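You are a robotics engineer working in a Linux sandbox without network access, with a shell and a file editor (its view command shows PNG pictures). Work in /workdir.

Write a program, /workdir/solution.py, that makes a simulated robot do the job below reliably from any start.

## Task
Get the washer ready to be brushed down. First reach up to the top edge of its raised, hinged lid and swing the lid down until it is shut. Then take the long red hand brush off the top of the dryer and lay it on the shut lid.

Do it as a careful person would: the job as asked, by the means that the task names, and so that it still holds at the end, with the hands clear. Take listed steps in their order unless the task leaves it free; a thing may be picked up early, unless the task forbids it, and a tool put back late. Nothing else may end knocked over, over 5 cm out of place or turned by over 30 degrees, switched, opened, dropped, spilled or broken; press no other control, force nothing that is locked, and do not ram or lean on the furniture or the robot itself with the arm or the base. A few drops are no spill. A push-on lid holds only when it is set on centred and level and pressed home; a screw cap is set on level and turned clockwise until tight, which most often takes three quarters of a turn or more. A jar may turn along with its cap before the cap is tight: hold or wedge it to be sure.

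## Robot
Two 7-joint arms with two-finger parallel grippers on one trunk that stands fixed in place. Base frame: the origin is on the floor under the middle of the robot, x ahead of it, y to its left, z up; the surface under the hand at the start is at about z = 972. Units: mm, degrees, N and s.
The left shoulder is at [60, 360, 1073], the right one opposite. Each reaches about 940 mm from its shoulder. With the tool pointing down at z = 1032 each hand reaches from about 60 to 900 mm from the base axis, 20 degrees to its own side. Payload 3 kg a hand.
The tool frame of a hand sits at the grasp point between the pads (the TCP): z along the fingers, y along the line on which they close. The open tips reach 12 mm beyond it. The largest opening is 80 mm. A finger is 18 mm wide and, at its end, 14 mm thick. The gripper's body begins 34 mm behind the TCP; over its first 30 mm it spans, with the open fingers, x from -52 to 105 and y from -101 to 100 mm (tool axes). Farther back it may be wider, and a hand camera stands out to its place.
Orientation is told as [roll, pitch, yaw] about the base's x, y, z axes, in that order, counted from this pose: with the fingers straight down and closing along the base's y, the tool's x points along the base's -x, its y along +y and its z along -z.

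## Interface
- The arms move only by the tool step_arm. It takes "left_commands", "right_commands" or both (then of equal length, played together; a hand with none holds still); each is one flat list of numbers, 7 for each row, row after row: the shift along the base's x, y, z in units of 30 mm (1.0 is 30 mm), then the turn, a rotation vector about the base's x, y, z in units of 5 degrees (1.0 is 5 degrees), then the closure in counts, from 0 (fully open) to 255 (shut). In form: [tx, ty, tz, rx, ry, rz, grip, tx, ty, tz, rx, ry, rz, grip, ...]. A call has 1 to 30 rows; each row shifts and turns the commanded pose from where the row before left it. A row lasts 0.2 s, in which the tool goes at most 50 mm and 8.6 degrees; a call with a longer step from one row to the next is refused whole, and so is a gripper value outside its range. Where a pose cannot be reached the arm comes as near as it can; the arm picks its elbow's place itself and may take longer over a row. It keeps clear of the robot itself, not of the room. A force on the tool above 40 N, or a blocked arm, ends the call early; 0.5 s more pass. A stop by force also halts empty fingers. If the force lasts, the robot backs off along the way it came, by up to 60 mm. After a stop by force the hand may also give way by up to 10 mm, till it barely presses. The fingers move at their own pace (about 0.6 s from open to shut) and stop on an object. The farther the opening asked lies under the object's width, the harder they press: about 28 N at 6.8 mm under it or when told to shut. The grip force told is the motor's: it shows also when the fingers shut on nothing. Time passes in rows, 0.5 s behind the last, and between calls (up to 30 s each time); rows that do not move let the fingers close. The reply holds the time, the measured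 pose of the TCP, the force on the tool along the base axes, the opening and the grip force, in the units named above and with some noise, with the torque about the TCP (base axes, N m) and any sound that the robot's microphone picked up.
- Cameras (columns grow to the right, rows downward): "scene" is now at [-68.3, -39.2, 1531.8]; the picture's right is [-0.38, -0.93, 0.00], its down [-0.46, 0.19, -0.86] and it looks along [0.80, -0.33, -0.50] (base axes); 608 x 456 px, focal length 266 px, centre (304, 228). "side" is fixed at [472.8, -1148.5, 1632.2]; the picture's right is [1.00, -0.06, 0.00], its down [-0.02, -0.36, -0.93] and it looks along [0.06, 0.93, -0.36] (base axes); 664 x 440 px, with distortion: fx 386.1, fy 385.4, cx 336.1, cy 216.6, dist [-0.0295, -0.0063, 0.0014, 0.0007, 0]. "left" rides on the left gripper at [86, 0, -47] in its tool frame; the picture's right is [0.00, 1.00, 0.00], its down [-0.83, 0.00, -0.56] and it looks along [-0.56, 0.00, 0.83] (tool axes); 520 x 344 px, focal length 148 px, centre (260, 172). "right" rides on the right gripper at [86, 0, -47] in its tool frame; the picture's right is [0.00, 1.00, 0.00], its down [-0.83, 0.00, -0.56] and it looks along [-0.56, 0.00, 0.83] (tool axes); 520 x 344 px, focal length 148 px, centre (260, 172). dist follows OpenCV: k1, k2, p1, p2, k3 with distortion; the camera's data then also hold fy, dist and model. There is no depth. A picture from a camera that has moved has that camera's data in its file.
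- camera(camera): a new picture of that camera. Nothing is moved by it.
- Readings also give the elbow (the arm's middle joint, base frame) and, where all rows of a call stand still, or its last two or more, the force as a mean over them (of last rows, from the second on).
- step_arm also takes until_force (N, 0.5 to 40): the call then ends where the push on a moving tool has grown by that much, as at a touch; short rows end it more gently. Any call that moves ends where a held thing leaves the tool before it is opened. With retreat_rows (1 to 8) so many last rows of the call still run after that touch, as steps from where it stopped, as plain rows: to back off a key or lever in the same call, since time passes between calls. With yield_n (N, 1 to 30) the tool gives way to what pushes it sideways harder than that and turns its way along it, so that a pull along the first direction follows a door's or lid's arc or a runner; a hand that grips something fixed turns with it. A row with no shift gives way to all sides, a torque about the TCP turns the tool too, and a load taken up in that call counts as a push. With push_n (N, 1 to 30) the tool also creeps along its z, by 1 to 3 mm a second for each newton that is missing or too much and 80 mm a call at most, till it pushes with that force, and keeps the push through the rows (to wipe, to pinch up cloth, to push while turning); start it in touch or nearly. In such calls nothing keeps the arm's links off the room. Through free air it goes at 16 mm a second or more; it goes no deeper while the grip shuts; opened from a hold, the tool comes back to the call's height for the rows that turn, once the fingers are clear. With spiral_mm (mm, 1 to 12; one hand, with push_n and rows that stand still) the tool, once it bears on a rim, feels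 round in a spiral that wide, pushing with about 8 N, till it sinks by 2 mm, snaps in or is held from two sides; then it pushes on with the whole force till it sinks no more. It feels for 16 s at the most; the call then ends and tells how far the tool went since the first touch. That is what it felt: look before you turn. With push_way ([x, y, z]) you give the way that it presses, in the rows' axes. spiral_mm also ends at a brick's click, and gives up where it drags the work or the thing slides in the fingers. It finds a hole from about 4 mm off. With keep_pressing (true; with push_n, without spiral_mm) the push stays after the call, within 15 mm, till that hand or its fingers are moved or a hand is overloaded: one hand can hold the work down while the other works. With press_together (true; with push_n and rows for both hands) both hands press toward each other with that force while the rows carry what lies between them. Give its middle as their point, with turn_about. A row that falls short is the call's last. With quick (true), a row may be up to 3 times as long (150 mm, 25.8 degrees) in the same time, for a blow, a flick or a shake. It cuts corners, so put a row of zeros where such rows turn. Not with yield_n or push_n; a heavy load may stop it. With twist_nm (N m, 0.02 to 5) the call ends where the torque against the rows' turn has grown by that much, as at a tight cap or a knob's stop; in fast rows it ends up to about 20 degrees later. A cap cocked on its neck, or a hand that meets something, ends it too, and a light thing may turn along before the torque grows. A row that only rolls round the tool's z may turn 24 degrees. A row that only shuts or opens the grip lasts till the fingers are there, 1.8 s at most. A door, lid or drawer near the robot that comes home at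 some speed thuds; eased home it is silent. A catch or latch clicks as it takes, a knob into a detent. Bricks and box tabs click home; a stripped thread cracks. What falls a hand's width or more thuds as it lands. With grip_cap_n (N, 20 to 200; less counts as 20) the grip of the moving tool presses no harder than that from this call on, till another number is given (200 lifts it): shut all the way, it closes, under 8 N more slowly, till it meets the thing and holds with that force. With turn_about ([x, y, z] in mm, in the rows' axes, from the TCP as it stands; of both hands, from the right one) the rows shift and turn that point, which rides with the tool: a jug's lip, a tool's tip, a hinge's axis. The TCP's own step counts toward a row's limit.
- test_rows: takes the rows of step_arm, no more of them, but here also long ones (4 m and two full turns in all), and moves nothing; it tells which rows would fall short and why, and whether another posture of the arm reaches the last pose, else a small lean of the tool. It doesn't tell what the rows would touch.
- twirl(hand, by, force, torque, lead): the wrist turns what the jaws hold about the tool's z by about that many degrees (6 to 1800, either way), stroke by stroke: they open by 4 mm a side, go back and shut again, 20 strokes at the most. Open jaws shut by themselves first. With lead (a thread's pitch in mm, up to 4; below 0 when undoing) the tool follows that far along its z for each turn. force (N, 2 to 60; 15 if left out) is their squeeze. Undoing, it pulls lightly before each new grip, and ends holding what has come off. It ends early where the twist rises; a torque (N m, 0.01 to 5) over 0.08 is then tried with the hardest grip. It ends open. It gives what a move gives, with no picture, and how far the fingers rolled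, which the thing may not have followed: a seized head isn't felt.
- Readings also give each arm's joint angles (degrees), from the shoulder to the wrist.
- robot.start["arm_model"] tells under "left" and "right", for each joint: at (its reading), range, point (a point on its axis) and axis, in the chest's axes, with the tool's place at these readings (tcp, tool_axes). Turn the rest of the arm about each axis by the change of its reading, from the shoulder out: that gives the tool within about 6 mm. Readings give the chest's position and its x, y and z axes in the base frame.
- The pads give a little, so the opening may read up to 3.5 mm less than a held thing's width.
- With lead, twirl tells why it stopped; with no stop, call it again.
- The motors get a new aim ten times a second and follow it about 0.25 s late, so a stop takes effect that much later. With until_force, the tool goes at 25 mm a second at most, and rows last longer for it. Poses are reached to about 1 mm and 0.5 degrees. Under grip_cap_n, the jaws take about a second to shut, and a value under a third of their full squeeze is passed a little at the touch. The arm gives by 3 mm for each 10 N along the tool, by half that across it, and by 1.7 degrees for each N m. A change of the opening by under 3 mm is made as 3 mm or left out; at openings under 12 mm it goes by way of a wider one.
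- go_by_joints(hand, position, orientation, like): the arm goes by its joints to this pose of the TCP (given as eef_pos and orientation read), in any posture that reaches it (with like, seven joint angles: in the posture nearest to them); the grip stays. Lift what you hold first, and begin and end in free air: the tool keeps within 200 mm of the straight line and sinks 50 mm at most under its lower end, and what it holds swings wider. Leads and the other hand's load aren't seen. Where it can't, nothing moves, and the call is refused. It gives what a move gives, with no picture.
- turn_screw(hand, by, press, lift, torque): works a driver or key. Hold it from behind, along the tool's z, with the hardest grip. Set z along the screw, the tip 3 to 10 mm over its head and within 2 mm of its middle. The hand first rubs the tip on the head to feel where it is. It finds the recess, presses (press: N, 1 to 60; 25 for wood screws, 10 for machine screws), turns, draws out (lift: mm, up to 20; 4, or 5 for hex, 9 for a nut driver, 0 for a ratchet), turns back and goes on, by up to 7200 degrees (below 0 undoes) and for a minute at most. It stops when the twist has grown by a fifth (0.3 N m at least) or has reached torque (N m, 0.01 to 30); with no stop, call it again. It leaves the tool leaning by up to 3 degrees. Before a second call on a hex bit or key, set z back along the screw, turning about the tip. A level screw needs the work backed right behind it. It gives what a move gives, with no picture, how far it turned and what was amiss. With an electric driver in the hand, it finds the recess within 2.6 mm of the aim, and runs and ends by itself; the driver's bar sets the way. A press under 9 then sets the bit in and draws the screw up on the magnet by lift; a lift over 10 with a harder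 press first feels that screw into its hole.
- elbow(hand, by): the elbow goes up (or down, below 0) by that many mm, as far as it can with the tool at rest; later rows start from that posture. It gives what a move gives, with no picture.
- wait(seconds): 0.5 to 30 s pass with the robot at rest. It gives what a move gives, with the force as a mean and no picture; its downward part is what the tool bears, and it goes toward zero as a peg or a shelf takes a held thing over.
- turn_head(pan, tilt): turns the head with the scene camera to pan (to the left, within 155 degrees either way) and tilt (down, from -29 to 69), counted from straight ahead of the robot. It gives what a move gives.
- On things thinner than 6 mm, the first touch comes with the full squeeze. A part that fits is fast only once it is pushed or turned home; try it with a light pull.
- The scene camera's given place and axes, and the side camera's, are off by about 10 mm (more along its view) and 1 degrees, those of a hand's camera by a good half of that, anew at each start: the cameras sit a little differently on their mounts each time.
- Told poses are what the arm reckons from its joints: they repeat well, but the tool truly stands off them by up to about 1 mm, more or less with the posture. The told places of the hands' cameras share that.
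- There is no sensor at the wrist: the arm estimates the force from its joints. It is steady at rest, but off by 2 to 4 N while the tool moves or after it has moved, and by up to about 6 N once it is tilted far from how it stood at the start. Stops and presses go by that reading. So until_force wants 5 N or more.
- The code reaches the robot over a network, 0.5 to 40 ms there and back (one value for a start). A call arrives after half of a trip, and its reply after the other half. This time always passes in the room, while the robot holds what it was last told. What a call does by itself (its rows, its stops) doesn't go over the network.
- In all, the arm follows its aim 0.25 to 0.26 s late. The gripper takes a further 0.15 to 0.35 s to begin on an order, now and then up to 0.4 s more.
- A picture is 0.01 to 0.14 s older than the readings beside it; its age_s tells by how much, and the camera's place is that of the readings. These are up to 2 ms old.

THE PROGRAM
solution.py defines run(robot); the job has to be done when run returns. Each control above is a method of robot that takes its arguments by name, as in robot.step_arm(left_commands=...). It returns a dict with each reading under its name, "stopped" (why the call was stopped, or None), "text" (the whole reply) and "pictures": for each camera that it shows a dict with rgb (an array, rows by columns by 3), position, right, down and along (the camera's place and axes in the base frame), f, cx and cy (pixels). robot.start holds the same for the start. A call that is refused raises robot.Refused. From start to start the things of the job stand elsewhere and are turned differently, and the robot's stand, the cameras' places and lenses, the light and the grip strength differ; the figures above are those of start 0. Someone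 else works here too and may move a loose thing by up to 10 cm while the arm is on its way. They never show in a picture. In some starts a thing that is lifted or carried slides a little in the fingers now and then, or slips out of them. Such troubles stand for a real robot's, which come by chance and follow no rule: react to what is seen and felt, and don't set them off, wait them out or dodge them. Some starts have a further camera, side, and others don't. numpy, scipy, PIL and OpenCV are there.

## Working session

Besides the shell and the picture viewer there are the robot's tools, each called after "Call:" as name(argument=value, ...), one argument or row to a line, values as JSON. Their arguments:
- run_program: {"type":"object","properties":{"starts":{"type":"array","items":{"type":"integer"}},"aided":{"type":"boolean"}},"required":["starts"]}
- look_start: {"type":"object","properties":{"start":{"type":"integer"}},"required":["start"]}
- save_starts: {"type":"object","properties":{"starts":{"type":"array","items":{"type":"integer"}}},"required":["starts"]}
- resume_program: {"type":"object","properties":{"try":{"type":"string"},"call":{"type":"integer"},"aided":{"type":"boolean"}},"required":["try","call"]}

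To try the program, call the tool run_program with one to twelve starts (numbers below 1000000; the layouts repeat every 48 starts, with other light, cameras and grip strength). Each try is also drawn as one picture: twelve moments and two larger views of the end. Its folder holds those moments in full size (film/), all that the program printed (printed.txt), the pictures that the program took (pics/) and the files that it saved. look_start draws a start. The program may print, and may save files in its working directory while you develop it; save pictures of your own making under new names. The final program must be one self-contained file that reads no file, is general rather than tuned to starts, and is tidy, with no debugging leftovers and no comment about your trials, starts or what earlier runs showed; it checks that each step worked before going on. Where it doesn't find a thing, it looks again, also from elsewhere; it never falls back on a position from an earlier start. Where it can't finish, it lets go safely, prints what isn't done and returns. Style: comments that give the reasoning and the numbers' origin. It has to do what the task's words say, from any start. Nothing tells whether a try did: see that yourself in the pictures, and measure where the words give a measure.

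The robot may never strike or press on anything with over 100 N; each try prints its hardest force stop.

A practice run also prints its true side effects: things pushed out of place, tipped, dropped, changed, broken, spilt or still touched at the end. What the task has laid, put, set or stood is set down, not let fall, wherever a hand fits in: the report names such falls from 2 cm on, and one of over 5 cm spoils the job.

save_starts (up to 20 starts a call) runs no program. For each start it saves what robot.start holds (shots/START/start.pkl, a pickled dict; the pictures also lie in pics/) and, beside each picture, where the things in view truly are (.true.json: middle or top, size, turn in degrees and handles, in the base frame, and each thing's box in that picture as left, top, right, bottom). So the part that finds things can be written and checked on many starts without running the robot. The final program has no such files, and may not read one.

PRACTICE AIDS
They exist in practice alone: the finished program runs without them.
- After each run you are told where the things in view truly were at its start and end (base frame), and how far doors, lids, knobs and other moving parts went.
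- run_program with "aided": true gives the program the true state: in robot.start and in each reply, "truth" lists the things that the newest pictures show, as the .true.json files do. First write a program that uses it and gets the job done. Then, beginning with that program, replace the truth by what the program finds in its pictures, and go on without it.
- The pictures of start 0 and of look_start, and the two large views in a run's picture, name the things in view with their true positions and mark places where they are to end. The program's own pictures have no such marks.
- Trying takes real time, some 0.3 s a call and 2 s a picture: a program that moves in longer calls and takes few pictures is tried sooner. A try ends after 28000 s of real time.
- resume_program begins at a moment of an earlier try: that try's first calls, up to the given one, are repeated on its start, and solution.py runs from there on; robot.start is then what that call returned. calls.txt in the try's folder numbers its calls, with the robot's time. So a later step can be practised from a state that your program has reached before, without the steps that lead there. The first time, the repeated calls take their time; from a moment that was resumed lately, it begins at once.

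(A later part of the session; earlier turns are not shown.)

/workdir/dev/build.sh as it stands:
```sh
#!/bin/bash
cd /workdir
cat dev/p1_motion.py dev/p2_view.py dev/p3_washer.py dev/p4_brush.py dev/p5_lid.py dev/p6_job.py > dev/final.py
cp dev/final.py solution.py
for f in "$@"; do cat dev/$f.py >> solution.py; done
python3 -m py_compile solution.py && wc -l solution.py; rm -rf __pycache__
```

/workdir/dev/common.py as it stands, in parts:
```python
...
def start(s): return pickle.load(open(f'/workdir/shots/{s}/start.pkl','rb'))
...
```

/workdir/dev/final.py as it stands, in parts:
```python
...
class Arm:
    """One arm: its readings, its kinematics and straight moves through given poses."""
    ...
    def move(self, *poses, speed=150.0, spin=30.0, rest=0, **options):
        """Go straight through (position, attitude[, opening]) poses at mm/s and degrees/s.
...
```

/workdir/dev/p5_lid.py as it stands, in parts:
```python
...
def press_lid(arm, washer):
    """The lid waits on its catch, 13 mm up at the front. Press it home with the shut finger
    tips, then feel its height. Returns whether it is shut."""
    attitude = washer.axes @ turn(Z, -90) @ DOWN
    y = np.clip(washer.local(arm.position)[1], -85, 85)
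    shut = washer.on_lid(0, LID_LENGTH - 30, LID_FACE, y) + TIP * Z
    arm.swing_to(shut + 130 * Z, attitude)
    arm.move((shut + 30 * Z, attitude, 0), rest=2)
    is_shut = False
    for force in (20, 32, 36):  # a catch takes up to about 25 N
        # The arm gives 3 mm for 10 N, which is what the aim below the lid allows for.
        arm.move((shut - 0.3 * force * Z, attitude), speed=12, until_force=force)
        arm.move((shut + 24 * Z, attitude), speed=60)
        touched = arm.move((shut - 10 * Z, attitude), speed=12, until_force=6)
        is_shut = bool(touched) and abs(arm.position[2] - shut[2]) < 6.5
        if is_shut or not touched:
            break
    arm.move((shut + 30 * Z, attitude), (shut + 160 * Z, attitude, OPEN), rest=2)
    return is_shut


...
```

```bash
cd /workdir; for s in 108 116 118; do echo $s $(sed -n 17,25p runs/049_start$s/calls.txt | awk '{printf "%s:%s:%s ",$1,$2,substr($4,1,2)}'); done; cat > dev/x.py <<'E'

def run(robot):
    print(robot.start["stopped"], robot.start["left_eef_pos"], [l for l in robot.start["text"].split("\n") if l.startswith("heard")])
E
dev/build.sh x
```

```text
108 17:35.4:st 18:36.7:st 19:38.4:go 20:40.1:st 21:43.9:st 22:44.9:st 23:47.8:st 24:49.9:st 25:51.9:go
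116 17:36.2:st 18:37.6:st 19:39.1:go 20:40.9:st 21:44.5:st 22:45.6:st 23:48.8:st 24:51.1:st 25:53.0:go
118 17:37.7:st 18:39.0:st 19:40.5:go 20:42.2:st 21:46.0:st 22:47.2:st 23:50.2:st 24:52.6:st 25:55.1:go
1097 solution.py
```

View /workdir/runs/049_start118/film.png

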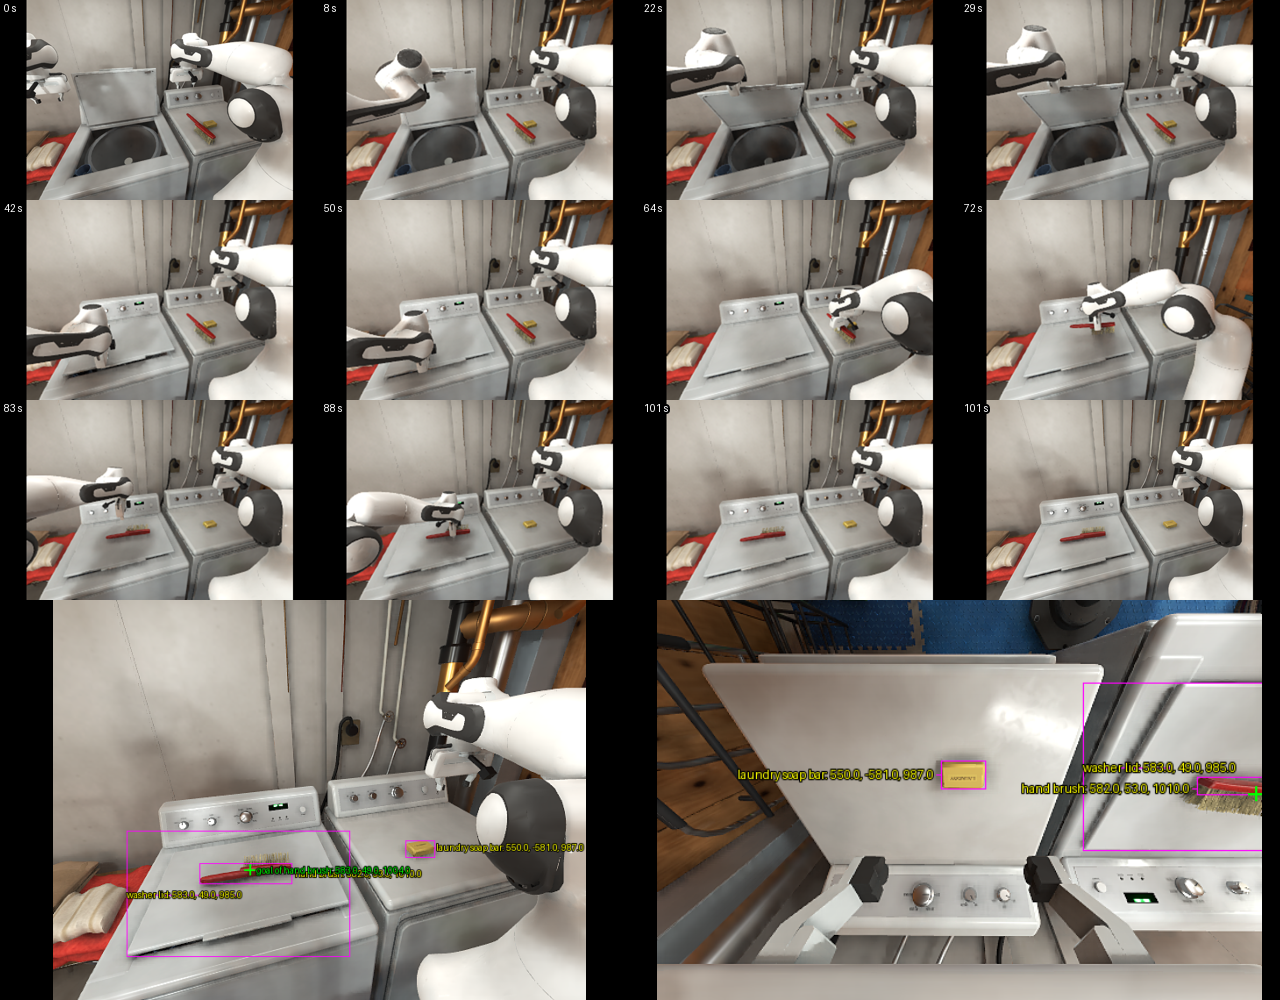

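Call:
resume_program(
  try="049_start118",
  call=21,
)

```text
start 118: the program ran to its end; ended at 46 s after 0 calls; force stops 1, the hardest at 40 N; side effects: none; picture: runs/050_start118/film.png
truly, at the start (base frame, mm): washer lid middle [796.0, 49.0, 1189.0], turned to 92.0 degrees (shut 0.0, open 104.0); hand brush middle [522.0, -461.0, 1011.0], turned -171.0 degrees; laundry soap bar middle [550.0, -581.0, 987.0], turned -90.0 degrees; washer start button middle [862.0, -190.0, 1056.0], slid to -0.0 (shut 0.0, open 5.0); dryer heat dial middle [904.0, -456.0, 1058.0], turned to 0.0 degrees (shut 0.0, open 120.0)
truly, at the end (base frame, mm): washer lid middle [583.0, 49.0, 985.0], turned to -0.0 degrees (shut 0.0, open 104.0); hand brush middle [522.0, -461.0, 1011.0], turned -171.0 degrees; laundry soap bar middle [550.0, -581.0, 987.0], turned -90.0 degrees; washer temperature dial middle [858.0, 190.0, 1058.0], turned to 0.0 degrees (shut 0.0, open 120.0)
truly, parts that move: washer lid turns from 0 (shut) to 104 (open) degrees: 92 at the start, -0 to 92 on the way, -0 at the end; washer start button slides from 0 (shut) to 5 (open) mm: -0 at the start, -0 to -0 on the way, -0 at the end; dryer heat dial turns from 0 (shut) to 120 (open) degrees: 0 at the start, 0 to 0 on the way, 0 at the end; washer temperature dial turns from 0 (shut) to 120 (open) degrees: 0 at the start, 0 to 0 on the way, 0 at the end
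stopped in row 16 (left hand): the force on the tool passed its limit at 40 N (the readings are from after the stop); the commanded pose is now the measured one [414.6, 134.6, 1004.5] ['heard: click']
```

Call:
resume_program(
  try="049_start116",
  call=21,
)

```text
start 116: the program ran to its end; ended at 44 s after 0 calls; force stops 1, the hardest at 40 N; side effects: washer lid is still touched; picture: runs/051_start116/film.png
truly, at the start (base frame, mm): washer lid middle [846.0, 399.0, 1189.0], turned to 92.0 degrees (shut 0.0, open 104.0); hand brush middle [568.0, -350.0, 1011.0], turned 168.0 degrees; laundry soap bar middle [600.0, -500.0, 987.0], turned -90.0 degrees
truly, at the end (base frame, mm): washer lid middle [633.0, 399.0, 985.0], turned to -0.0 degrees (shut 0.0, open 104.0); hand brush middle [568.0, -350.0, 1011.0], turned 168.0 degrees; laundry soap bar middle [600.0, -500.0, 987.0], turned -90.0 degrees
truly, parts that move: washer lid turns from 0 (shut) to 104 (open) degrees: 92 at the start, -0 to 92 on the way, -0 at the end; washer load size dial turns from 0 (shut) to 120 (open) degrees: 60 at the start, 60 to 60 on the way, 60 at the end; washer start button slides from 0 (shut) to 5 (open) mm: -0 at the start, -0 to -0 on the way, -0 at the end
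stopped in row 15 (left hand): the force on the tool passed its limit at 40 N (the readings are from after the stop); the commanded pose is now the measured one [461.8, 315.6, 1004.0] ['heard: click']
```

Call:
resume_program(
  try="049_start108",
  call=21,
)

```text
start 108: the program ran to its end; ended at 44 s after 0 calls; force stops 1, the hardest at 40 N; side effects: none; picture: runs/052_start108/film.png
truly, at the start (base frame, mm): washer lid middle [896.0, 249.0, 1189.0], turned to 92.0 degrees (shut 0.0, open 104.0); hand brush middle [761.0, -241.0, 1011.0], turned -92.0 degrees; laundry soap bar middle [650.0, -382.0, 987.0], turned -90.0 degrees
truly, at the end (base frame, mm): washer lid middle [683.0, 249.0, 985.0], turned to -0.0 degrees (shut 0.0, open 104.0); hand brush middle [761.0, -241.0, 1011.0], turned -92.0 degrees; laundry soap bar middle [650.0, -382.0, 987.0], turned -90.0 degrees
truly, parts that move: washer lid turns from 0 (shut) to 104 (open) degrees: 92 at the start, -0 to 92.1 on the way, -0 at the end; washer load size dial turns from 0 (shut) to 120 (open) degrees: 60 at the start, 60 to 60 on the way, 60 at the end; washer start button slides from 0 (shut) to 5 (open) mm: -0 at the start, -0 to -0 on the way, -0 at the end
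stopped in row 16 (left hand): the force on the tool passed its limit at 40 N (the readings are from after the stop); the commanded pose is now the measured one [512.7, 341.5, 1004.6] ['heard: click']
```

```bash
cd /workdir; cat > dev/x.py <<'E'

def run(robot):
    arm = Arm(robot, "left"); arm.opening = 0
    position, attitude = arm.aim
    shut = position - 30 * Z
    arm.move((shut + 17 * Z, attitude), speed=25)
    print(arm.move((shut - 6 * Z, attitude), speed=5, until_force=20), arm.position, arm.reply["left_contact_force"], [l for l in arm.reply["text"].split("\n") if l.startswith("heard")])
    arm.move((shut + 24 * Z, attitude), speed=60)
E
dev/build.sh x
```

```text
1102 solution.py
```

Call:
resume_program(
  try="049_start118",
  call=20,
)

```text
start 118: the program ran to its end; ended at 50 s after 3 calls; force stops 0; side effects: none; picture: runs/053_start118/film.png
truly, at the start (base frame, mm): washer lid middle [796.0, 49.0, 1189.0], turned to 92.0 degrees (shut 0.0, open 104.0); hand brush middle [522.0, -461.0, 1011.0], turned -171.0 degrees; laundry soap bar middle [550.0, -581.0, 987.0], turned -90.0 degrees; washer start button middle [862.0, -190.0, 1056.0], slid to -0.0 (shut 0.0, open 5.0); dryer heat dial middle [904.0, -456.0, 1058.0], turned to 0.0 degrees (shut 0.0, open 120.0)
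truly, at the end (base frame, mm): washer lid middle [583.0, 49.0, 985.0], turned to -0.0 degrees (shut 0.0, open 104.0); hand brush middle [522.0, -461.0, 1011.0], turned -171.0 degrees; laundry soap bar middle [550.0, -581.0, 987.0], turned -90.0 degrees; washer temperature dial middle [858.0, 190.0, 1058.0], turned to 0.0 degrees (shut 0.0, open 120.0)
truly, parts that move: washer lid turns from 0 (shut) to 104 (open) degrees: 92 at the start, -0 to 92 on the way, -0 at the end; washer start button slides from 0 (shut) to 5 (open) mm: -0 at the start, -0 to -0 on the way, -0 at the end; dryer heat dial turns from 0 (shut) to 120 (open) degrees: 0 at the start, 0 to 0 on the way, 0 at the end; washer temperature dial turns from 0 (shut) to 120 (open) degrees: 0 at the start, 0 to 0 on the way, 0 at the end
None [ 414.9  134.6 1004.5] [-7.0, 2.8, 14.9] ['heard: click']
```

Call:
resume_program(
  try="049_start116",
  call=20,
)

```text
start 116: the program ran to its end; ended at 48 s after 3 calls; force stops 0; side effects: none; picture: runs/054_start116/film.png
truly, at the start (base frame, mm): washer lid middle [846.0, 399.0, 1189.0], turned to 92.0 degrees (shut 0.0, open 104.0); hand brush middle [568.0, -350.0, 1011.0], turned 168.0 degrees; laundry soap bar middle [600.0, -500.0, 987.0], turned -90.0 degrees
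truly, at the end (base frame, mm): washer lid middle [633.0, 399.0, 985.0], turned to -0.0 degrees (shut 0.0, open 104.0); hand brush middle [568.0, -350.0, 1011.0], turned 168.0 degrees; laundry soap bar middle [600.0, -500.0, 987.0], turned -90.0 degrees
truly, parts that move: washer lid turns from 0 (shut) to 104 (open) degrees: 92 at the start, -0 to 92 on the way, -0 at the end; washer load size dial turns from 0 (shut) to 120 (open) degrees: 60 at the start, 60 to 60 on the way, 60 at the end; washer start button slides from 0 (shut) to 5 (open) mm: -0 at the start, -0 to -0 on the way, -0 at the end
None [ 462.4  315.9 1003.8] [-3.9, 0.3, 12.2] ['heard: click']
```

Call:
resume_program(
  try="049_start108",
  call=20,
)

```text
start 108: the program ran to its end; ended at 48 s after 3 calls; force stops 0; side effects: none; picture: runs/055_start108/film.png
truly, at the start (base frame, mm): washer lid middle [896.0, 249.0, 1189.0], turned to 92.0 degrees (shut 0.0, open 104.0); hand brush middle [761.0, -241.0, 1011.0], turned -92.0 degrees; laundry soap bar middle [650.0, -382.0, 987.0], turned -90.0 degrees
truly, at the end (base frame, mm): washer lid middle [683.0, 249.0, 985.0], turned to -0.0 degrees (shut 0.0, open 104.0); hand brush middle [761.0, -241.0, 1011.0], turned -92.0 degrees; laundry soap bar middle [650.0, -382.0, 987.0], turned -90.0 degrees; washer temperature dial middle [958.0, 390.0, 1058.0], turned to 0.0 degrees (shut 0.0, open 120.0)
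truly, parts that move: washer lid turns from 0 (shut) to 104 (open) degrees: 92 at the start, -0 to 92.1 on the way, -0 at the end; washer load size dial turns from 0 (shut) to 120 (open) degrees: 60 at the start, 60 to 60 on the way, 60 at the end; washer start button slides from 0 (shut) to 5 (open) mm: -0 at the start, -0 to -0 on the way, -0 at the end; washer temperature dial turns from 0 (shut) to 120 (open) degrees: 0 at the start, 0 to 0 on the way, 0 at the end
None [ 513.2  341.5 1004.5] [-5.5, 0.2, 18.0] ['heard: click']
```

```bash
cd /workdir; python3 - <<'E'
p='/workdir/dev/p5_lid.py';s=open(p).read()
def rep(a,b):
    global s
    assert s.count(a)==1,a
    s=s.replace(a,b)
rep("    arm.move((shut + 30 * Z, attitude, 0), rest=2)\n","    arm.move((shut + 22 * Z, attitude, 0), rest=2)\n")
rep('''        # The arm gives 3 mm for 10 N, which is what the aim below the lid allows for.
        arm.move((shut - 0.3 * force * Z, attitude), speed=12, until_force=force)
''','''        # The arm gives 3 mm for 10 N, which is what the aim below the lid allows for. It springs
        # after the lid when the catch gives, so it creeps to keep that knock small.
        arm.move((shut - 0.3 * force * Z, attitude), speed=5, until_force=force)
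''')
open(p,'w').write(s)
E
dev/build.sh; md5sum solution.py; sed -n '/^def press_lid/,/^def opening_shows/p' solution.py; tail -5 solution.py
```

```text
1095 solution.py
b19b92832da691fa217fbcc1c5b7dd8f  solution.py
def press_lid(arm, washer):
    """The lid waits on its catch, 13 mm up at the front. Press it home with the shut finger
    tips, then feel its height. Returns whether it is shut."""
    attitude = washer.axes @ turn(Z, -90) @ DOWN
    y = np.clip(washer.local(arm.position)[1], -85, 85)
    shut = washer.on_lid(0, LID_LENGTH - 30, LID_FACE, y) + TIP * Z
    arm.swing_to(shut + 130 * Z, attitude)
    arm.move((shut + 22 * Z, attitude, 0), rest=2)
    is_shut = False
    for force in (20, 32, 36):  # a catch takes up to about 25 N
        # The arm gives 3 mm for 10 N, which is what the aim below the lid allows for. It springs
        # after the lid when the catch gives, so it creeps to keep that knock small.
        arm.move((shut - 0.3 * force * Z, attitude), speed=5, until_force=force)
        arm.move((shut + 24 * Z, attitude), speed=60)
        touched = arm.move((shut - 10 * Z, attitude), speed=12, until_force=6)
        is_shut = bool(touched) and abs(arm.position[2] - shut[2]) < 6.5
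        if is_shut or not touched:
            break
    arm.move((shut + 30 * Z, attitude), (shut + 160 * Z, attitude, OPEN), rest=2)
    return is_shut


def opening_shows(arm, washer):
        print("Done: the lid is shut and the brush lies on it.")
    except Exception as trouble:  # whatever the reason, the hands still have to let go and leave
        print(f"Not done: {undone} ({type(trouble).__name__}: {trouble}).")
    if washer is not None:
        clear_hands((left, right), washer)
```

Call:
run_program(
  starts=[120,121,122,123,124,125,126,127,128,129,130,131],
)

```text
start 120: the program ran to its end; ended at 80 s after 39 calls; force stops 0; side effects: none; picture: runs/056_start120/film.png
truly, at the start (base frame, mm): washer lid middle [796.0, 49.0, 1189.0], turned to 92.0 degrees (shut 0.0, open 104.0); hand brush middle [438.0, -439.0, 1011.0], turned -119.0 degrees; washer load size dial middle [858.0, 295.0, 1058.0], turned to 60.0 degrees (shut 0.0, open 120.0); washer temperature dial middle [858.0, 190.0, 1058.0], turned to 0.0 degrees (shut 0.0, open 120.0); dryer heat dial middle [904.0, -456.0, 1058.0], turned to 0.0 degrees (shut 0.0, open 120.0); laundry soap bar middle [519.0, -650.0, 987.0], turned -90.0 degrees
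truly, at the end (base frame, mm): washer lid middle [583.0, 49.0, 985.0], turned to -0.0 degrees (shut 0.0, open 104.0); hand brush middle [590.0, 54.0, 1031.0], turned -89.0 degrees; laundry soap bar middle [519.0, -650.0, 987.0], turned -90.0 degrees
truly, parts that move: washer lid turns from 0 (shut) to 104 (open) degrees: 92 at the start, -0 to 92 on the way, -0 at the end; washer load size dial turns from 0 (shut) to 120 (open) degrees: 60 at the start, 60 to 60 on the way, 60 at the end; washer temperature dial turns from 0 (shut) to 120 (open) degrees: 0 at the start, 0 to 0 on the way, 0 at the end; dryer heat dial turns from 0 (shut) to 120 (open) degrees: 0 at the start, 0 to 0 on the way, 0 at the end; dryer door turns from 0 (shut) to 115 (open) degrees: 0 at the start, 0 to 0 on the way, 0 at the end; washer cycle dial turns from 0 (shut) to 250 (open) degrees: 0 at the start, 0 to 0 on the way, 0 at the end
Done: the lid is shut and the brush lies on it.

start 121: the program ran to its end; ended at 102 s after 52 calls; force stops 0; side effects: none; picture: runs/056_start121/film.png
truly, at the start (base frame, mm): washer lid middle [846.0, 299.0, 1189.0], turned to 92.0 degrees (shut 0.0, open 104.0); hand brush middle [769.0, -307.0, 1011.0], turned 70.0 degrees; laundry soap bar middle [600.0, -357.0, 987.0], turned -90.0 degrees
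truly, at the end (base frame, mm): washer lid middle [633.0, 299.0, 985.0], turned to -0.0 degrees (shut 0.0, open 104.0); hand brush middle [638.0, 299.0, 1031.0], turned 85.0 degrees; laundry soap bar middle [600.0, -357.0, 987.0], turned -90.0 degrees
truly, parts that move: washer lid turns from 0 (shut) to 104 (open) degrees: 92 at the start, -0 to 92 on the way, -0 at the end; washer load size dial turns from 0 (shut) to 120 (open) degrees: 60 at the start, 60 to 60 on the way, 60 at the end; washer start button slides from 0 (shut) to 5 (open) mm: -0 at the start, -0 to -0 on the way, -0 at the end; dryer wrinkle care dial turns from 0 (shut) to 60 (open) degrees: 0 at the start, 0 to 0 on the way, 0 at the end; dryer timer dial turns from 0 (shut) to 180 (open) degrees: -0 at the start, -0 to -0 on the way, -0 at the end; dryer heat dial turns from 0 (shut) to 120 (open) degrees: 0 at the start, 0 to 0 on the way, 0 at the end; dryer start button slides from 0 (shut) to 5 (open) mm: -0 at the start, -0 to -0 on the way, -0 at the end; washer cycle dial turns from 0 (shut) to 250 (open) degrees: 0 at the start, 0 to 0 on the way, 0 at the end
Done: the lid is shut and the brush lies on it.

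start 122: the program ran to its end; ended at 80 s after 39 calls; force stops 0; side effects: none; picture: runs/056_start122/film.png
truly, at the start (base frame, mm): washer lid middle [846.0, 49.0, 1189.0], turned to 92.0 degrees (shut 0.0, open 104.0); hand brush middle [531.0, -458.0, 1011.0], turned -133.0 degrees
truly, at the end (base frame, mm): washer lid middle [633.0, 49.0, 985.0], turned to -0.0 degrees (shut 0.0, open 104.0); hand brush middle [638.0, 50.0, 1031.0], turned -103.0 degrees; laundry soap bar middle [600.0, -762.0, 987.0], turned -90.0 degrees
truly, parts that move: washer lid turns from 0 (shut) to 104 (open) degrees: 92 at the start, -0 to 92 on the way, -0 at the end; washer start button slides from 0 (shut) to 5 (open) mm: -0 at the start, -0 to -0 on the way, -0 at the end; dryer heat dial turns from 0 (shut) to 120 (open) degrees: 0 at the start, 0 to 0 on the way, 0 at the end; washer cycle dial turns from 0 (shut) to 250 (open) degrees: 0 at the start, 0 to 0 on the way, 0 at the end; washer temperature dial turns from 0 (shut) to 120 (open) degrees: 0 at the start, 0 to 0 on the way, 0 at the end; washer load size dial turns from 0 (shut) to 120 (open) degrees: 60 at the start, 60 to 60 on the way, 60 at the end
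Done: the lid is shut and the brush lies on it.

start 123: the program ran to its end; ended at 81 s after 39 calls; force stops 0; side effects: none; picture: runs/056_start123/film.png
truly, at the start (base frame, mm): washer lid middle [896.0, 249.0, 1189.0], turned to 92.0 degrees (shut 0.0, open 104.0); hand brush middle [583.0, -246.0, 1011.0], turned -174.0 degrees; laundry soap bar middle [650.0, -403.0, 987.0], turned -90.0 degrees
truly, at the end (base frame, mm): washer lid middle [683.0, 249.0, 985.0], turned to -0.0 degrees (shut 0.0, open 104.0); hand brush middle [632.0, 202.0, 1031.0], turned -100.0 degrees; laundry soap bar middle [650.0, -403.0, 987.0], turned -90.0 degrees
truly, parts that move: washer lid turns from 0 (shut) to 104 (open) degrees: 92 at the start, -0 to 92 on the way, -0 at the end; washer load size dial turns from 0 (shut) to 120 (open) degrees: 60 at the start, 60 to 60 on the way, 60 at the end; washer cycle dial turns from 0 (shut) to 250 (open) degrees: -0 at the start, -0 to -0 on the way, -0 at the end
Done: the lid is shut and the brush lies on it.

start 124: the program ran to its end; ended at 83 s after 40 calls; force stops 0; side effects: none; picture: runs/056_start124/film.png
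truly, at the start (base frame, mm): washer lid middle [796.0, 249.0, 1189.0], turned to 92.0 degrees (shut 0.0, open 104.0); hand brush middle [802.0, -266.0, 1011.0], turned -120.0 degrees; laundry soap bar middle [550.0, -521.0, 987.0], turned -90.0 degrees; washer load size dial middle [858.0, 495.0, 1058.0], turned to 60.0 degrees (shut 0.0, open 120.0); dryer wrinkle care dial middle [904.0, -356.0, 1058.0], turned to 0.0 degrees (shut 0.0, open 60.0); dryer heat dial middle [904.0, -256.0, 1058.0], turned to 0.0 degrees (shut 0.0, open 120.0); dryer timer dial middle [904.0, -496.0, 1058.0], turned to -0.0 degrees (shut 0.0, open 180.0)
truly, at the end (base frame, mm): washer lid middle [583.0, 249.0, 985.0], turned to -0.0 degrees (shut 0.0, open 104.0); hand brush middle [577.0, 238.0, 1031.0], turned -91.0 degrees; laundry soap bar middle [550.0, -521.0, 987.0], turned -90.0 degrees
truly, parts that move: washer lid turns from 0 (shut) to 104 (open) degrees: 92 at the start, -0 to 92 on the way, -0 at the end; washer load size dial turns from 0 (shut) to 120 (open) degrees: 60 at the start, 60 to 60 on the way, 60 at the end; dryer wrinkle care dial turns from 0 (shut) to 60 (open) degrees: 0 at the start, 0 to 0 on the way, 0 at the end; dryer heat dial turns from 0 (shut) to 120 (open) degrees: 0 at the start, 0 to 0 on the way, 0 at the end; dryer timer dial turns from 0 (shut) to 180 (open) degrees: -0 at the start, -0 to -0 on the way, -0 at the end; washer start button slides from 0 (shut) to 5 (open) mm: -0 at the start, -0 to -0 on the way, -0 at the end; dryer start button slides from 0 (shut) to 5 (open) mm: -0 at the start, -0 to -0 on the way, -0 at the end; washer cycle dial turns from 0 (shut) to 250 (open) degrees: 0 at the start, 0 to 0 on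 the way, 0 at the end
Done: the lid is shut and the brush lies on it.

start 125: the program ran to its end; ended at 82 s after 40 calls; force stops 0; side effects: none; picture: runs/056_start125/film.png
truly, at the start (base frame, mm): washer lid middle [896.0, 249.0, 1189.0], turned to 92.0 degrees (shut 0.0, open 104.0); hand brush middle [818.0, -294.0, 1011.0], turned 1.0 degrees; laundry soap bar middle [650.0, -374.0, 987.0], turned -90.0 degrees
truly, at the end (base frame, mm): washer lid middle [683.0, 249.0, 985.0], turned to -0.0 degrees (shut 0.0, open 104.0); hand brush middle [612.0, 179.0, 1031.0], turned -73.0 degrees; laundry soap bar middle [650.0, -374.0, 987.0], turned -90.0 degrees
truly, parts that move: washer lid turns from 0 (shut) to 104 (open) degrees: 92 at the start, -0 to 92 on the way, -0 at the end; washer load size dial turns from 0 (shut) to 120 (open) degrees: 60 at the start, 60 to 60 on the way, 60 at the end; dryer heat dial turns from 0 (shut) to 120 (open) degrees: 0 at the start, 0 to 0 on the way, 0 at the end; dryer wrinkle care dial turns from 0 (shut) to 60 (open) degrees: 0 at the start, 0 to 0 on the way, 0 at the end; dryer timer dial turns from 0 (shut) to 180 (open) degrees: -0 at the start, -0 to -0 on the way, -0 at the end; washer start button slides from 0 (shut) to 5 (open) mm: -0 at the start, -0 to -0 on the way, -0 at the end; dryer start button slides from 0 (shut) to 5 (open) mm: -0 at the start, -0 to -0 on the way, -0 at the end
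Done: the lid is shut and the brush lies on it.

start 126: the program ran to its end; ended at 86 s after 40 calls; force stops 0; side effects: none; picture: runs/056_start126/film.png
truly, at the start (base frame, mm): washer lid middle [796.0, 49.0, 1189.0], turned to 92.0 degrees (shut 0.0, open 104.0); hand brush middle [469.0, -601.0, 1011.0], turned 44.0 degrees; washer start button middle [862.0, -190.0, 1056.0], slid to -0.0 (shut 0.0, open 5.0); dryer heat dial middle [904.0, -456.0, 1058.0], turned to 0.0 degrees (shut 0.0, open 120.0); laundry soap bar middle [638.0, -650.0, 987.0], turned -90.0 degrees
truly, at the end (base frame, mm): washer lid middle [583.0, 49.0, 985.0], turned to -0.0 degrees (shut 0.0, open 104.0); hand brush middle [586.0, 49.0, 1031.0], turned 89.0 degrees; laundry soap bar middle [638.0, -650.0, 987.0], turned -90.0 degrees
truly, parts that move: washer lid turns from 0 (shut) to 104 (open) degrees: 92 at the start, -0 to 92 on the way, -0 at the end; washer start button slides from 0 (shut) to 5 (open) mm: -0 at the start, -0 to -0 on the way, -0 at the end; dryer heat dial turns from 0 (shut) to 120 (open) degrees: 0 at the start, 0 to 0 on the way, 0 at the end; dryer wrinkle care dial turns from 0 (shut) to 60 (open) degrees: 0 at the start, 0 to 0 on the way, 0 at the end; dryer timer dial turns from 0 (shut) to 180 (open) degrees: -0 at the start, -0 to -0 on the way, -0 at the end; dryer door turns from 0 (shut) to 115 (open) degrees: 0 at the start, 0 to 0 on the way, 0 at the end; washer cycle dial turns from 0 (shut) to 250 (open) degrees: 0 at the start, 0 to 0 on the way, 0 at the end; washer temperature dial turns from 0 (shut) to 120 (open) degrees: 0 at the start, 0 to 0 on the way, 0 at the end
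Done: the lid is shut and the brush lies on it.

start 127: the program ran to its end; ended at 105 s after 54 calls; force stops 0; side effects: none; picture: runs/056_start127/film.png
truly, at the start (base frame, mm): washer lid middle [796.0, 49.0, 1189.0], turned to 92.0 degrees (shut 0.0, open 104.0); hand brush middle [764.0, -485.0, 1011.0], turned -59.0 degrees; washer load size dial middle [858.0, 295.0, 1058.0], turned to 60.0 degrees (shut 0.0, open 120.0); dryer heat dial middle [904.0, -456.0, 1058.0], turned to 0.0 degrees (shut 0.0, open 120.0)
truly, at the end (base frame, mm): washer lid middle [583.0, 49.0, 985.0], turned to -0.0 degrees (shut 0.0, open 104.0); hand brush middle [588.0, 51.0, 1031.0], turned -88.0 degrees; laundry soap bar middle [550.0, -710.0, 987.0], turned -90.0 degrees
truly, parts that move: washer lid turns from 0 (shut) to 104 (open) degrees: 92 at the start, -0 to 92 on the way, -0 at the end; washer load size dial turns from 0 (shut) to 120 (open) degrees: 60 at the start, 60 to 60 on the way, 60 at the end; dryer heat dial turns from 0 (shut) to 120 (open) degrees: 0 at the start, 0 to 0 on the way, 0 at the end; dryer wrinkle care dial turns from 0 (shut) to 60 (open) degrees: 0 at the start, 0 to 0 on the way, 0 at the end; dryer timer dial turns from 0 (shut) to 180 (open) degrees: -0 at the start, -0 to -0 on the way, -0 at the end; washer start button slides from 0 (shut) to 5 (open) mm: -0 at the start, -0 to -0 on the way, -0 at the end; dryer start button slides from 0 (shut) to 5 (open) mm: -0 at the start, -0 to -0 on the way, -0 at the end; washer cycle dial turns from 0 (shut) to 250 (open) degrees: -0 at the start, -0 to -0 on the way, -0 at the end
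Done: the lid is shut and the brush lies on it.

start 128: the program ran to its end; ended at 85 s after 39 calls; force stops 0; side effects: none; picture: runs/056_start128/film.png
truly, at the start (base frame, mm): washer lid middle [796.0, -51.0, 1189.0], turned to 92.0 degrees (shut 0.0, open 104.0); hand brush middle [582.0, -658.0, 1011.0], turned -65.0 degrees; washer load size dial middle [858.0, 195.0, 1058.0], turned to 60.0 degrees (shut 0.0, open 120.0)
truly, at the end (base frame, mm): washer lid middle [583.0, -51.0, 985.0], turned to -0.0 degrees (shut 0.0, open 104.0); hand brush middle [588.0, -47.0, 1031.0], turned -80.0 degrees; laundry soap bar middle [723.0, -750.0, 987.0], turned -90.0 degrees
truly, parts that move: washer lid turns from 0 (shut) to 104 (open) degrees: 92 at the start, -0 to 92 on the way, -0 at the end; washer load size dial turns from 0 (shut) to 120 (open) degrees: 60 at the start, 60 to 60 on the way, 60 at the end; dryer wrinkle care dial turns from 0 (shut) to 60 (open) degrees: 0 at the start, 0 to 0 on the way, 0 at the end; dryer heat dial turns from 0 (shut) to 120 (open) degrees: 0 at the start, 0 to 0 on the way, 0 at the end; dryer timer dial turns from 0 (shut) to 180 (open) degrees: -0 at the start, -0 to -0 on the way, -0 at the end; dryer start button slides from 0 (shut) to 5 (open) mm: -0 at the start, -0 to -0 on the way, -0 at the end; washer start button slides from 0 (shut) to 5 (open) mm: -0 at the start, -0 to -0 on the way, -0 at the end; washer cycle dial turns from 0 (shut) to 250 (open) degrees: 0 at the start, 0 to 0 on the way, 0 at the end
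Done: the lid is shut and the brush lies on it.

start 129: the program ran to its end; ended at 84 s after 40 calls; force stops 0; side effects: none; picture: runs/056_start129/film.png
truly, at the start (base frame, mm): washer lid middle [796.0, 49.0, 1189.0], turned to 92.0 degrees (shut 0.0, open 104.0); hand brush middle [733.0, -606.0, 1011.0], turned 132.0 degrees; washer load size dial middle [858.0, 295.0, 1058.0], turned to 60.0 degrees (shut 0.0, open 120.0); laundry soap bar middle [550.0, -586.0, 987.0], turned -90.0 degrees; dryer heat dial middle [904.0, -456.0, 1058.0], turned to 0.0 degrees (shut 0.0, open 120.0)
truly, at the end (base frame, mm): washer lid middle [583.0, 49.0, 985.0], turned to -0.0 degrees (shut 0.0, open 104.0); hand brush middle [590.0, 55.0, 1031.0], turned 102.0 degrees; laundry soap bar middle [550.0, -586.0, 987.0], turned -90.0 degrees
truly, parts that move: washer lid turns from 0 (shut) to 104 (open) degrees: 92 at the start, -0 to 92 on the way, -0 at the end; washer load size dial turns from 0 (shut) to 120 (open) degrees: 60 at the start, 60 to 60 on the way, 60 at the end; dryer heat dial turns from 0 (shut) to 120 (open) degrees: 0 at the start, 0 to 0 on the way, 0 at the end; dryer wrinkle care dial turns from 0 (shut) to 60 (open) degrees: 0 at the start, 0 to 0 on the way, 0 at the end; dryer timer dial turns from 0 (shut) to 180 (open) degrees: -0 at the start, -0 to -0 on the way, -0 at the end; dryer start button slides from 0 (shut) to 5 (open) mm: -0 at the start, -0 to -0 on the way, -0 at the end; washer start button slides from 0 (shut) to 5 (open) mm: -0 at the start, -0 to -0 on the way, -0 at the end; dryer drum turns from 0 (shut) to 360 (open) degrees: 0 at the start, 0 to 0 on the way, 0 at the end
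Done: the lid is shut and the brush lies on it.

start 130: the program ran to its end; ended at 105 s after 52 calls; force stops 0; side effects: none; picture: runs/056_start130/film.png
truly, at the start (base frame, mm): washer lid middle [896.0, 349.0, 1189.0], turned to 92.0 degrees (shut 0.0, open 104.0); hand brush middle [577.0, -325.0, 1011.0], turned 132.0 degrees; laundry soap bar middle [650.0, -501.0, 987.0], turned -90.0 degrees
truly, at the end (base frame, mm): washer lid middle [683.0, 349.0, 985.0], turned to -0.0 degrees (shut 0.0, open 104.0); hand brush middle [687.0, 355.0, 1031.0], turned 103.0 degrees; laundry soap bar middle [650.0, -501.0, 987.0], turned -90.0 degrees
truly, parts that move: washer lid turns from 0 (shut) to 104 (open) degrees: 92 at the start, -0 to 92 on the way, -0 at the end; washer start button slides from 0 (shut) to 5 (open) mm: -0 at the start, -0 to -0 on the way, -0 at the end; dryer timer dial turns from 0 (shut) to 180 (open) degrees: -0 at the start, -0 to -0 on the way, -0 at the end; dryer wrinkle care dial turns from 0 (shut) to 60 (open) degrees: 0 at the start, 0 to 0 on the way, 0 at the end; dryer door turns from 0 (shut) to 115 (open) degrees: 0 at the start, 0 to 0 on the way, 0 at the end; washer temperature dial turns from 0 (shut) to 120 (open) degrees: 0 at the start, 0 to 0 on the way, 0 at the end; washer load size dial turns from 0 (shut) to 120 (open) degrees: 60 at the start, 60 to 60 on the way, 60 at the end; washer cycle dial turns from 0 (shut) to 250 (open) degrees: 0 at the start, 0 to 0 on the way, 0 at the end
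Done: the lid is shut and the brush lies on it.

start 131: the program ran to its end; ended at 88 s after 40 calls; force stops 0; side effects: none; picture: runs/056_start131/film.png
truly, at the start (base frame, mm): washer lid middle [896.0, 249.0, 1189.0], turned to 92.0 degrees (shut 0.0, open 104.0); hand brush middle [700.0, -279.0, 1011.0], turned 161.0 degrees; laundry soap bar middle [650.0, -603.0, 987.0], turned -90.0 degrees
truly, at the end (base frame, mm): washer lid middle [683.0, 249.0, 985.0], turned to -0.0 degrees (shut 0.0, open 104.0); hand brush middle [619.0, 182.0, 1031.0], turned -109.0 degrees; laundry soap bar middle [650.0, -603.0, 987.0], turned -90.0 degrees
truly, parts that move: washer lid turns from 0 (shut) to 104 (open) degrees: 92 at the start, -0 to 92 on the way, -0 at the end; dryer heat dial turns from 0 (shut) to 120 (open) degrees: 0 at the start, 0 to 0 on the way, 0 at the end; dryer wrinkle care dial turns from 0 (shut) to 60 (open) degrees: 0 at the start, 0 to 0 on the way, 0 at the end; dryer timer dial turns from 0 (shut) to 180 (open) degrees: -0 at the start, -0 to -0 on the way, -0 at the end; washer start button slides from 0 (shut) to 5 (open) mm: -0 at the start, -0 to -0 on the way, -0 at the end
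Done: the lid is shut and the brush lies on it.
```

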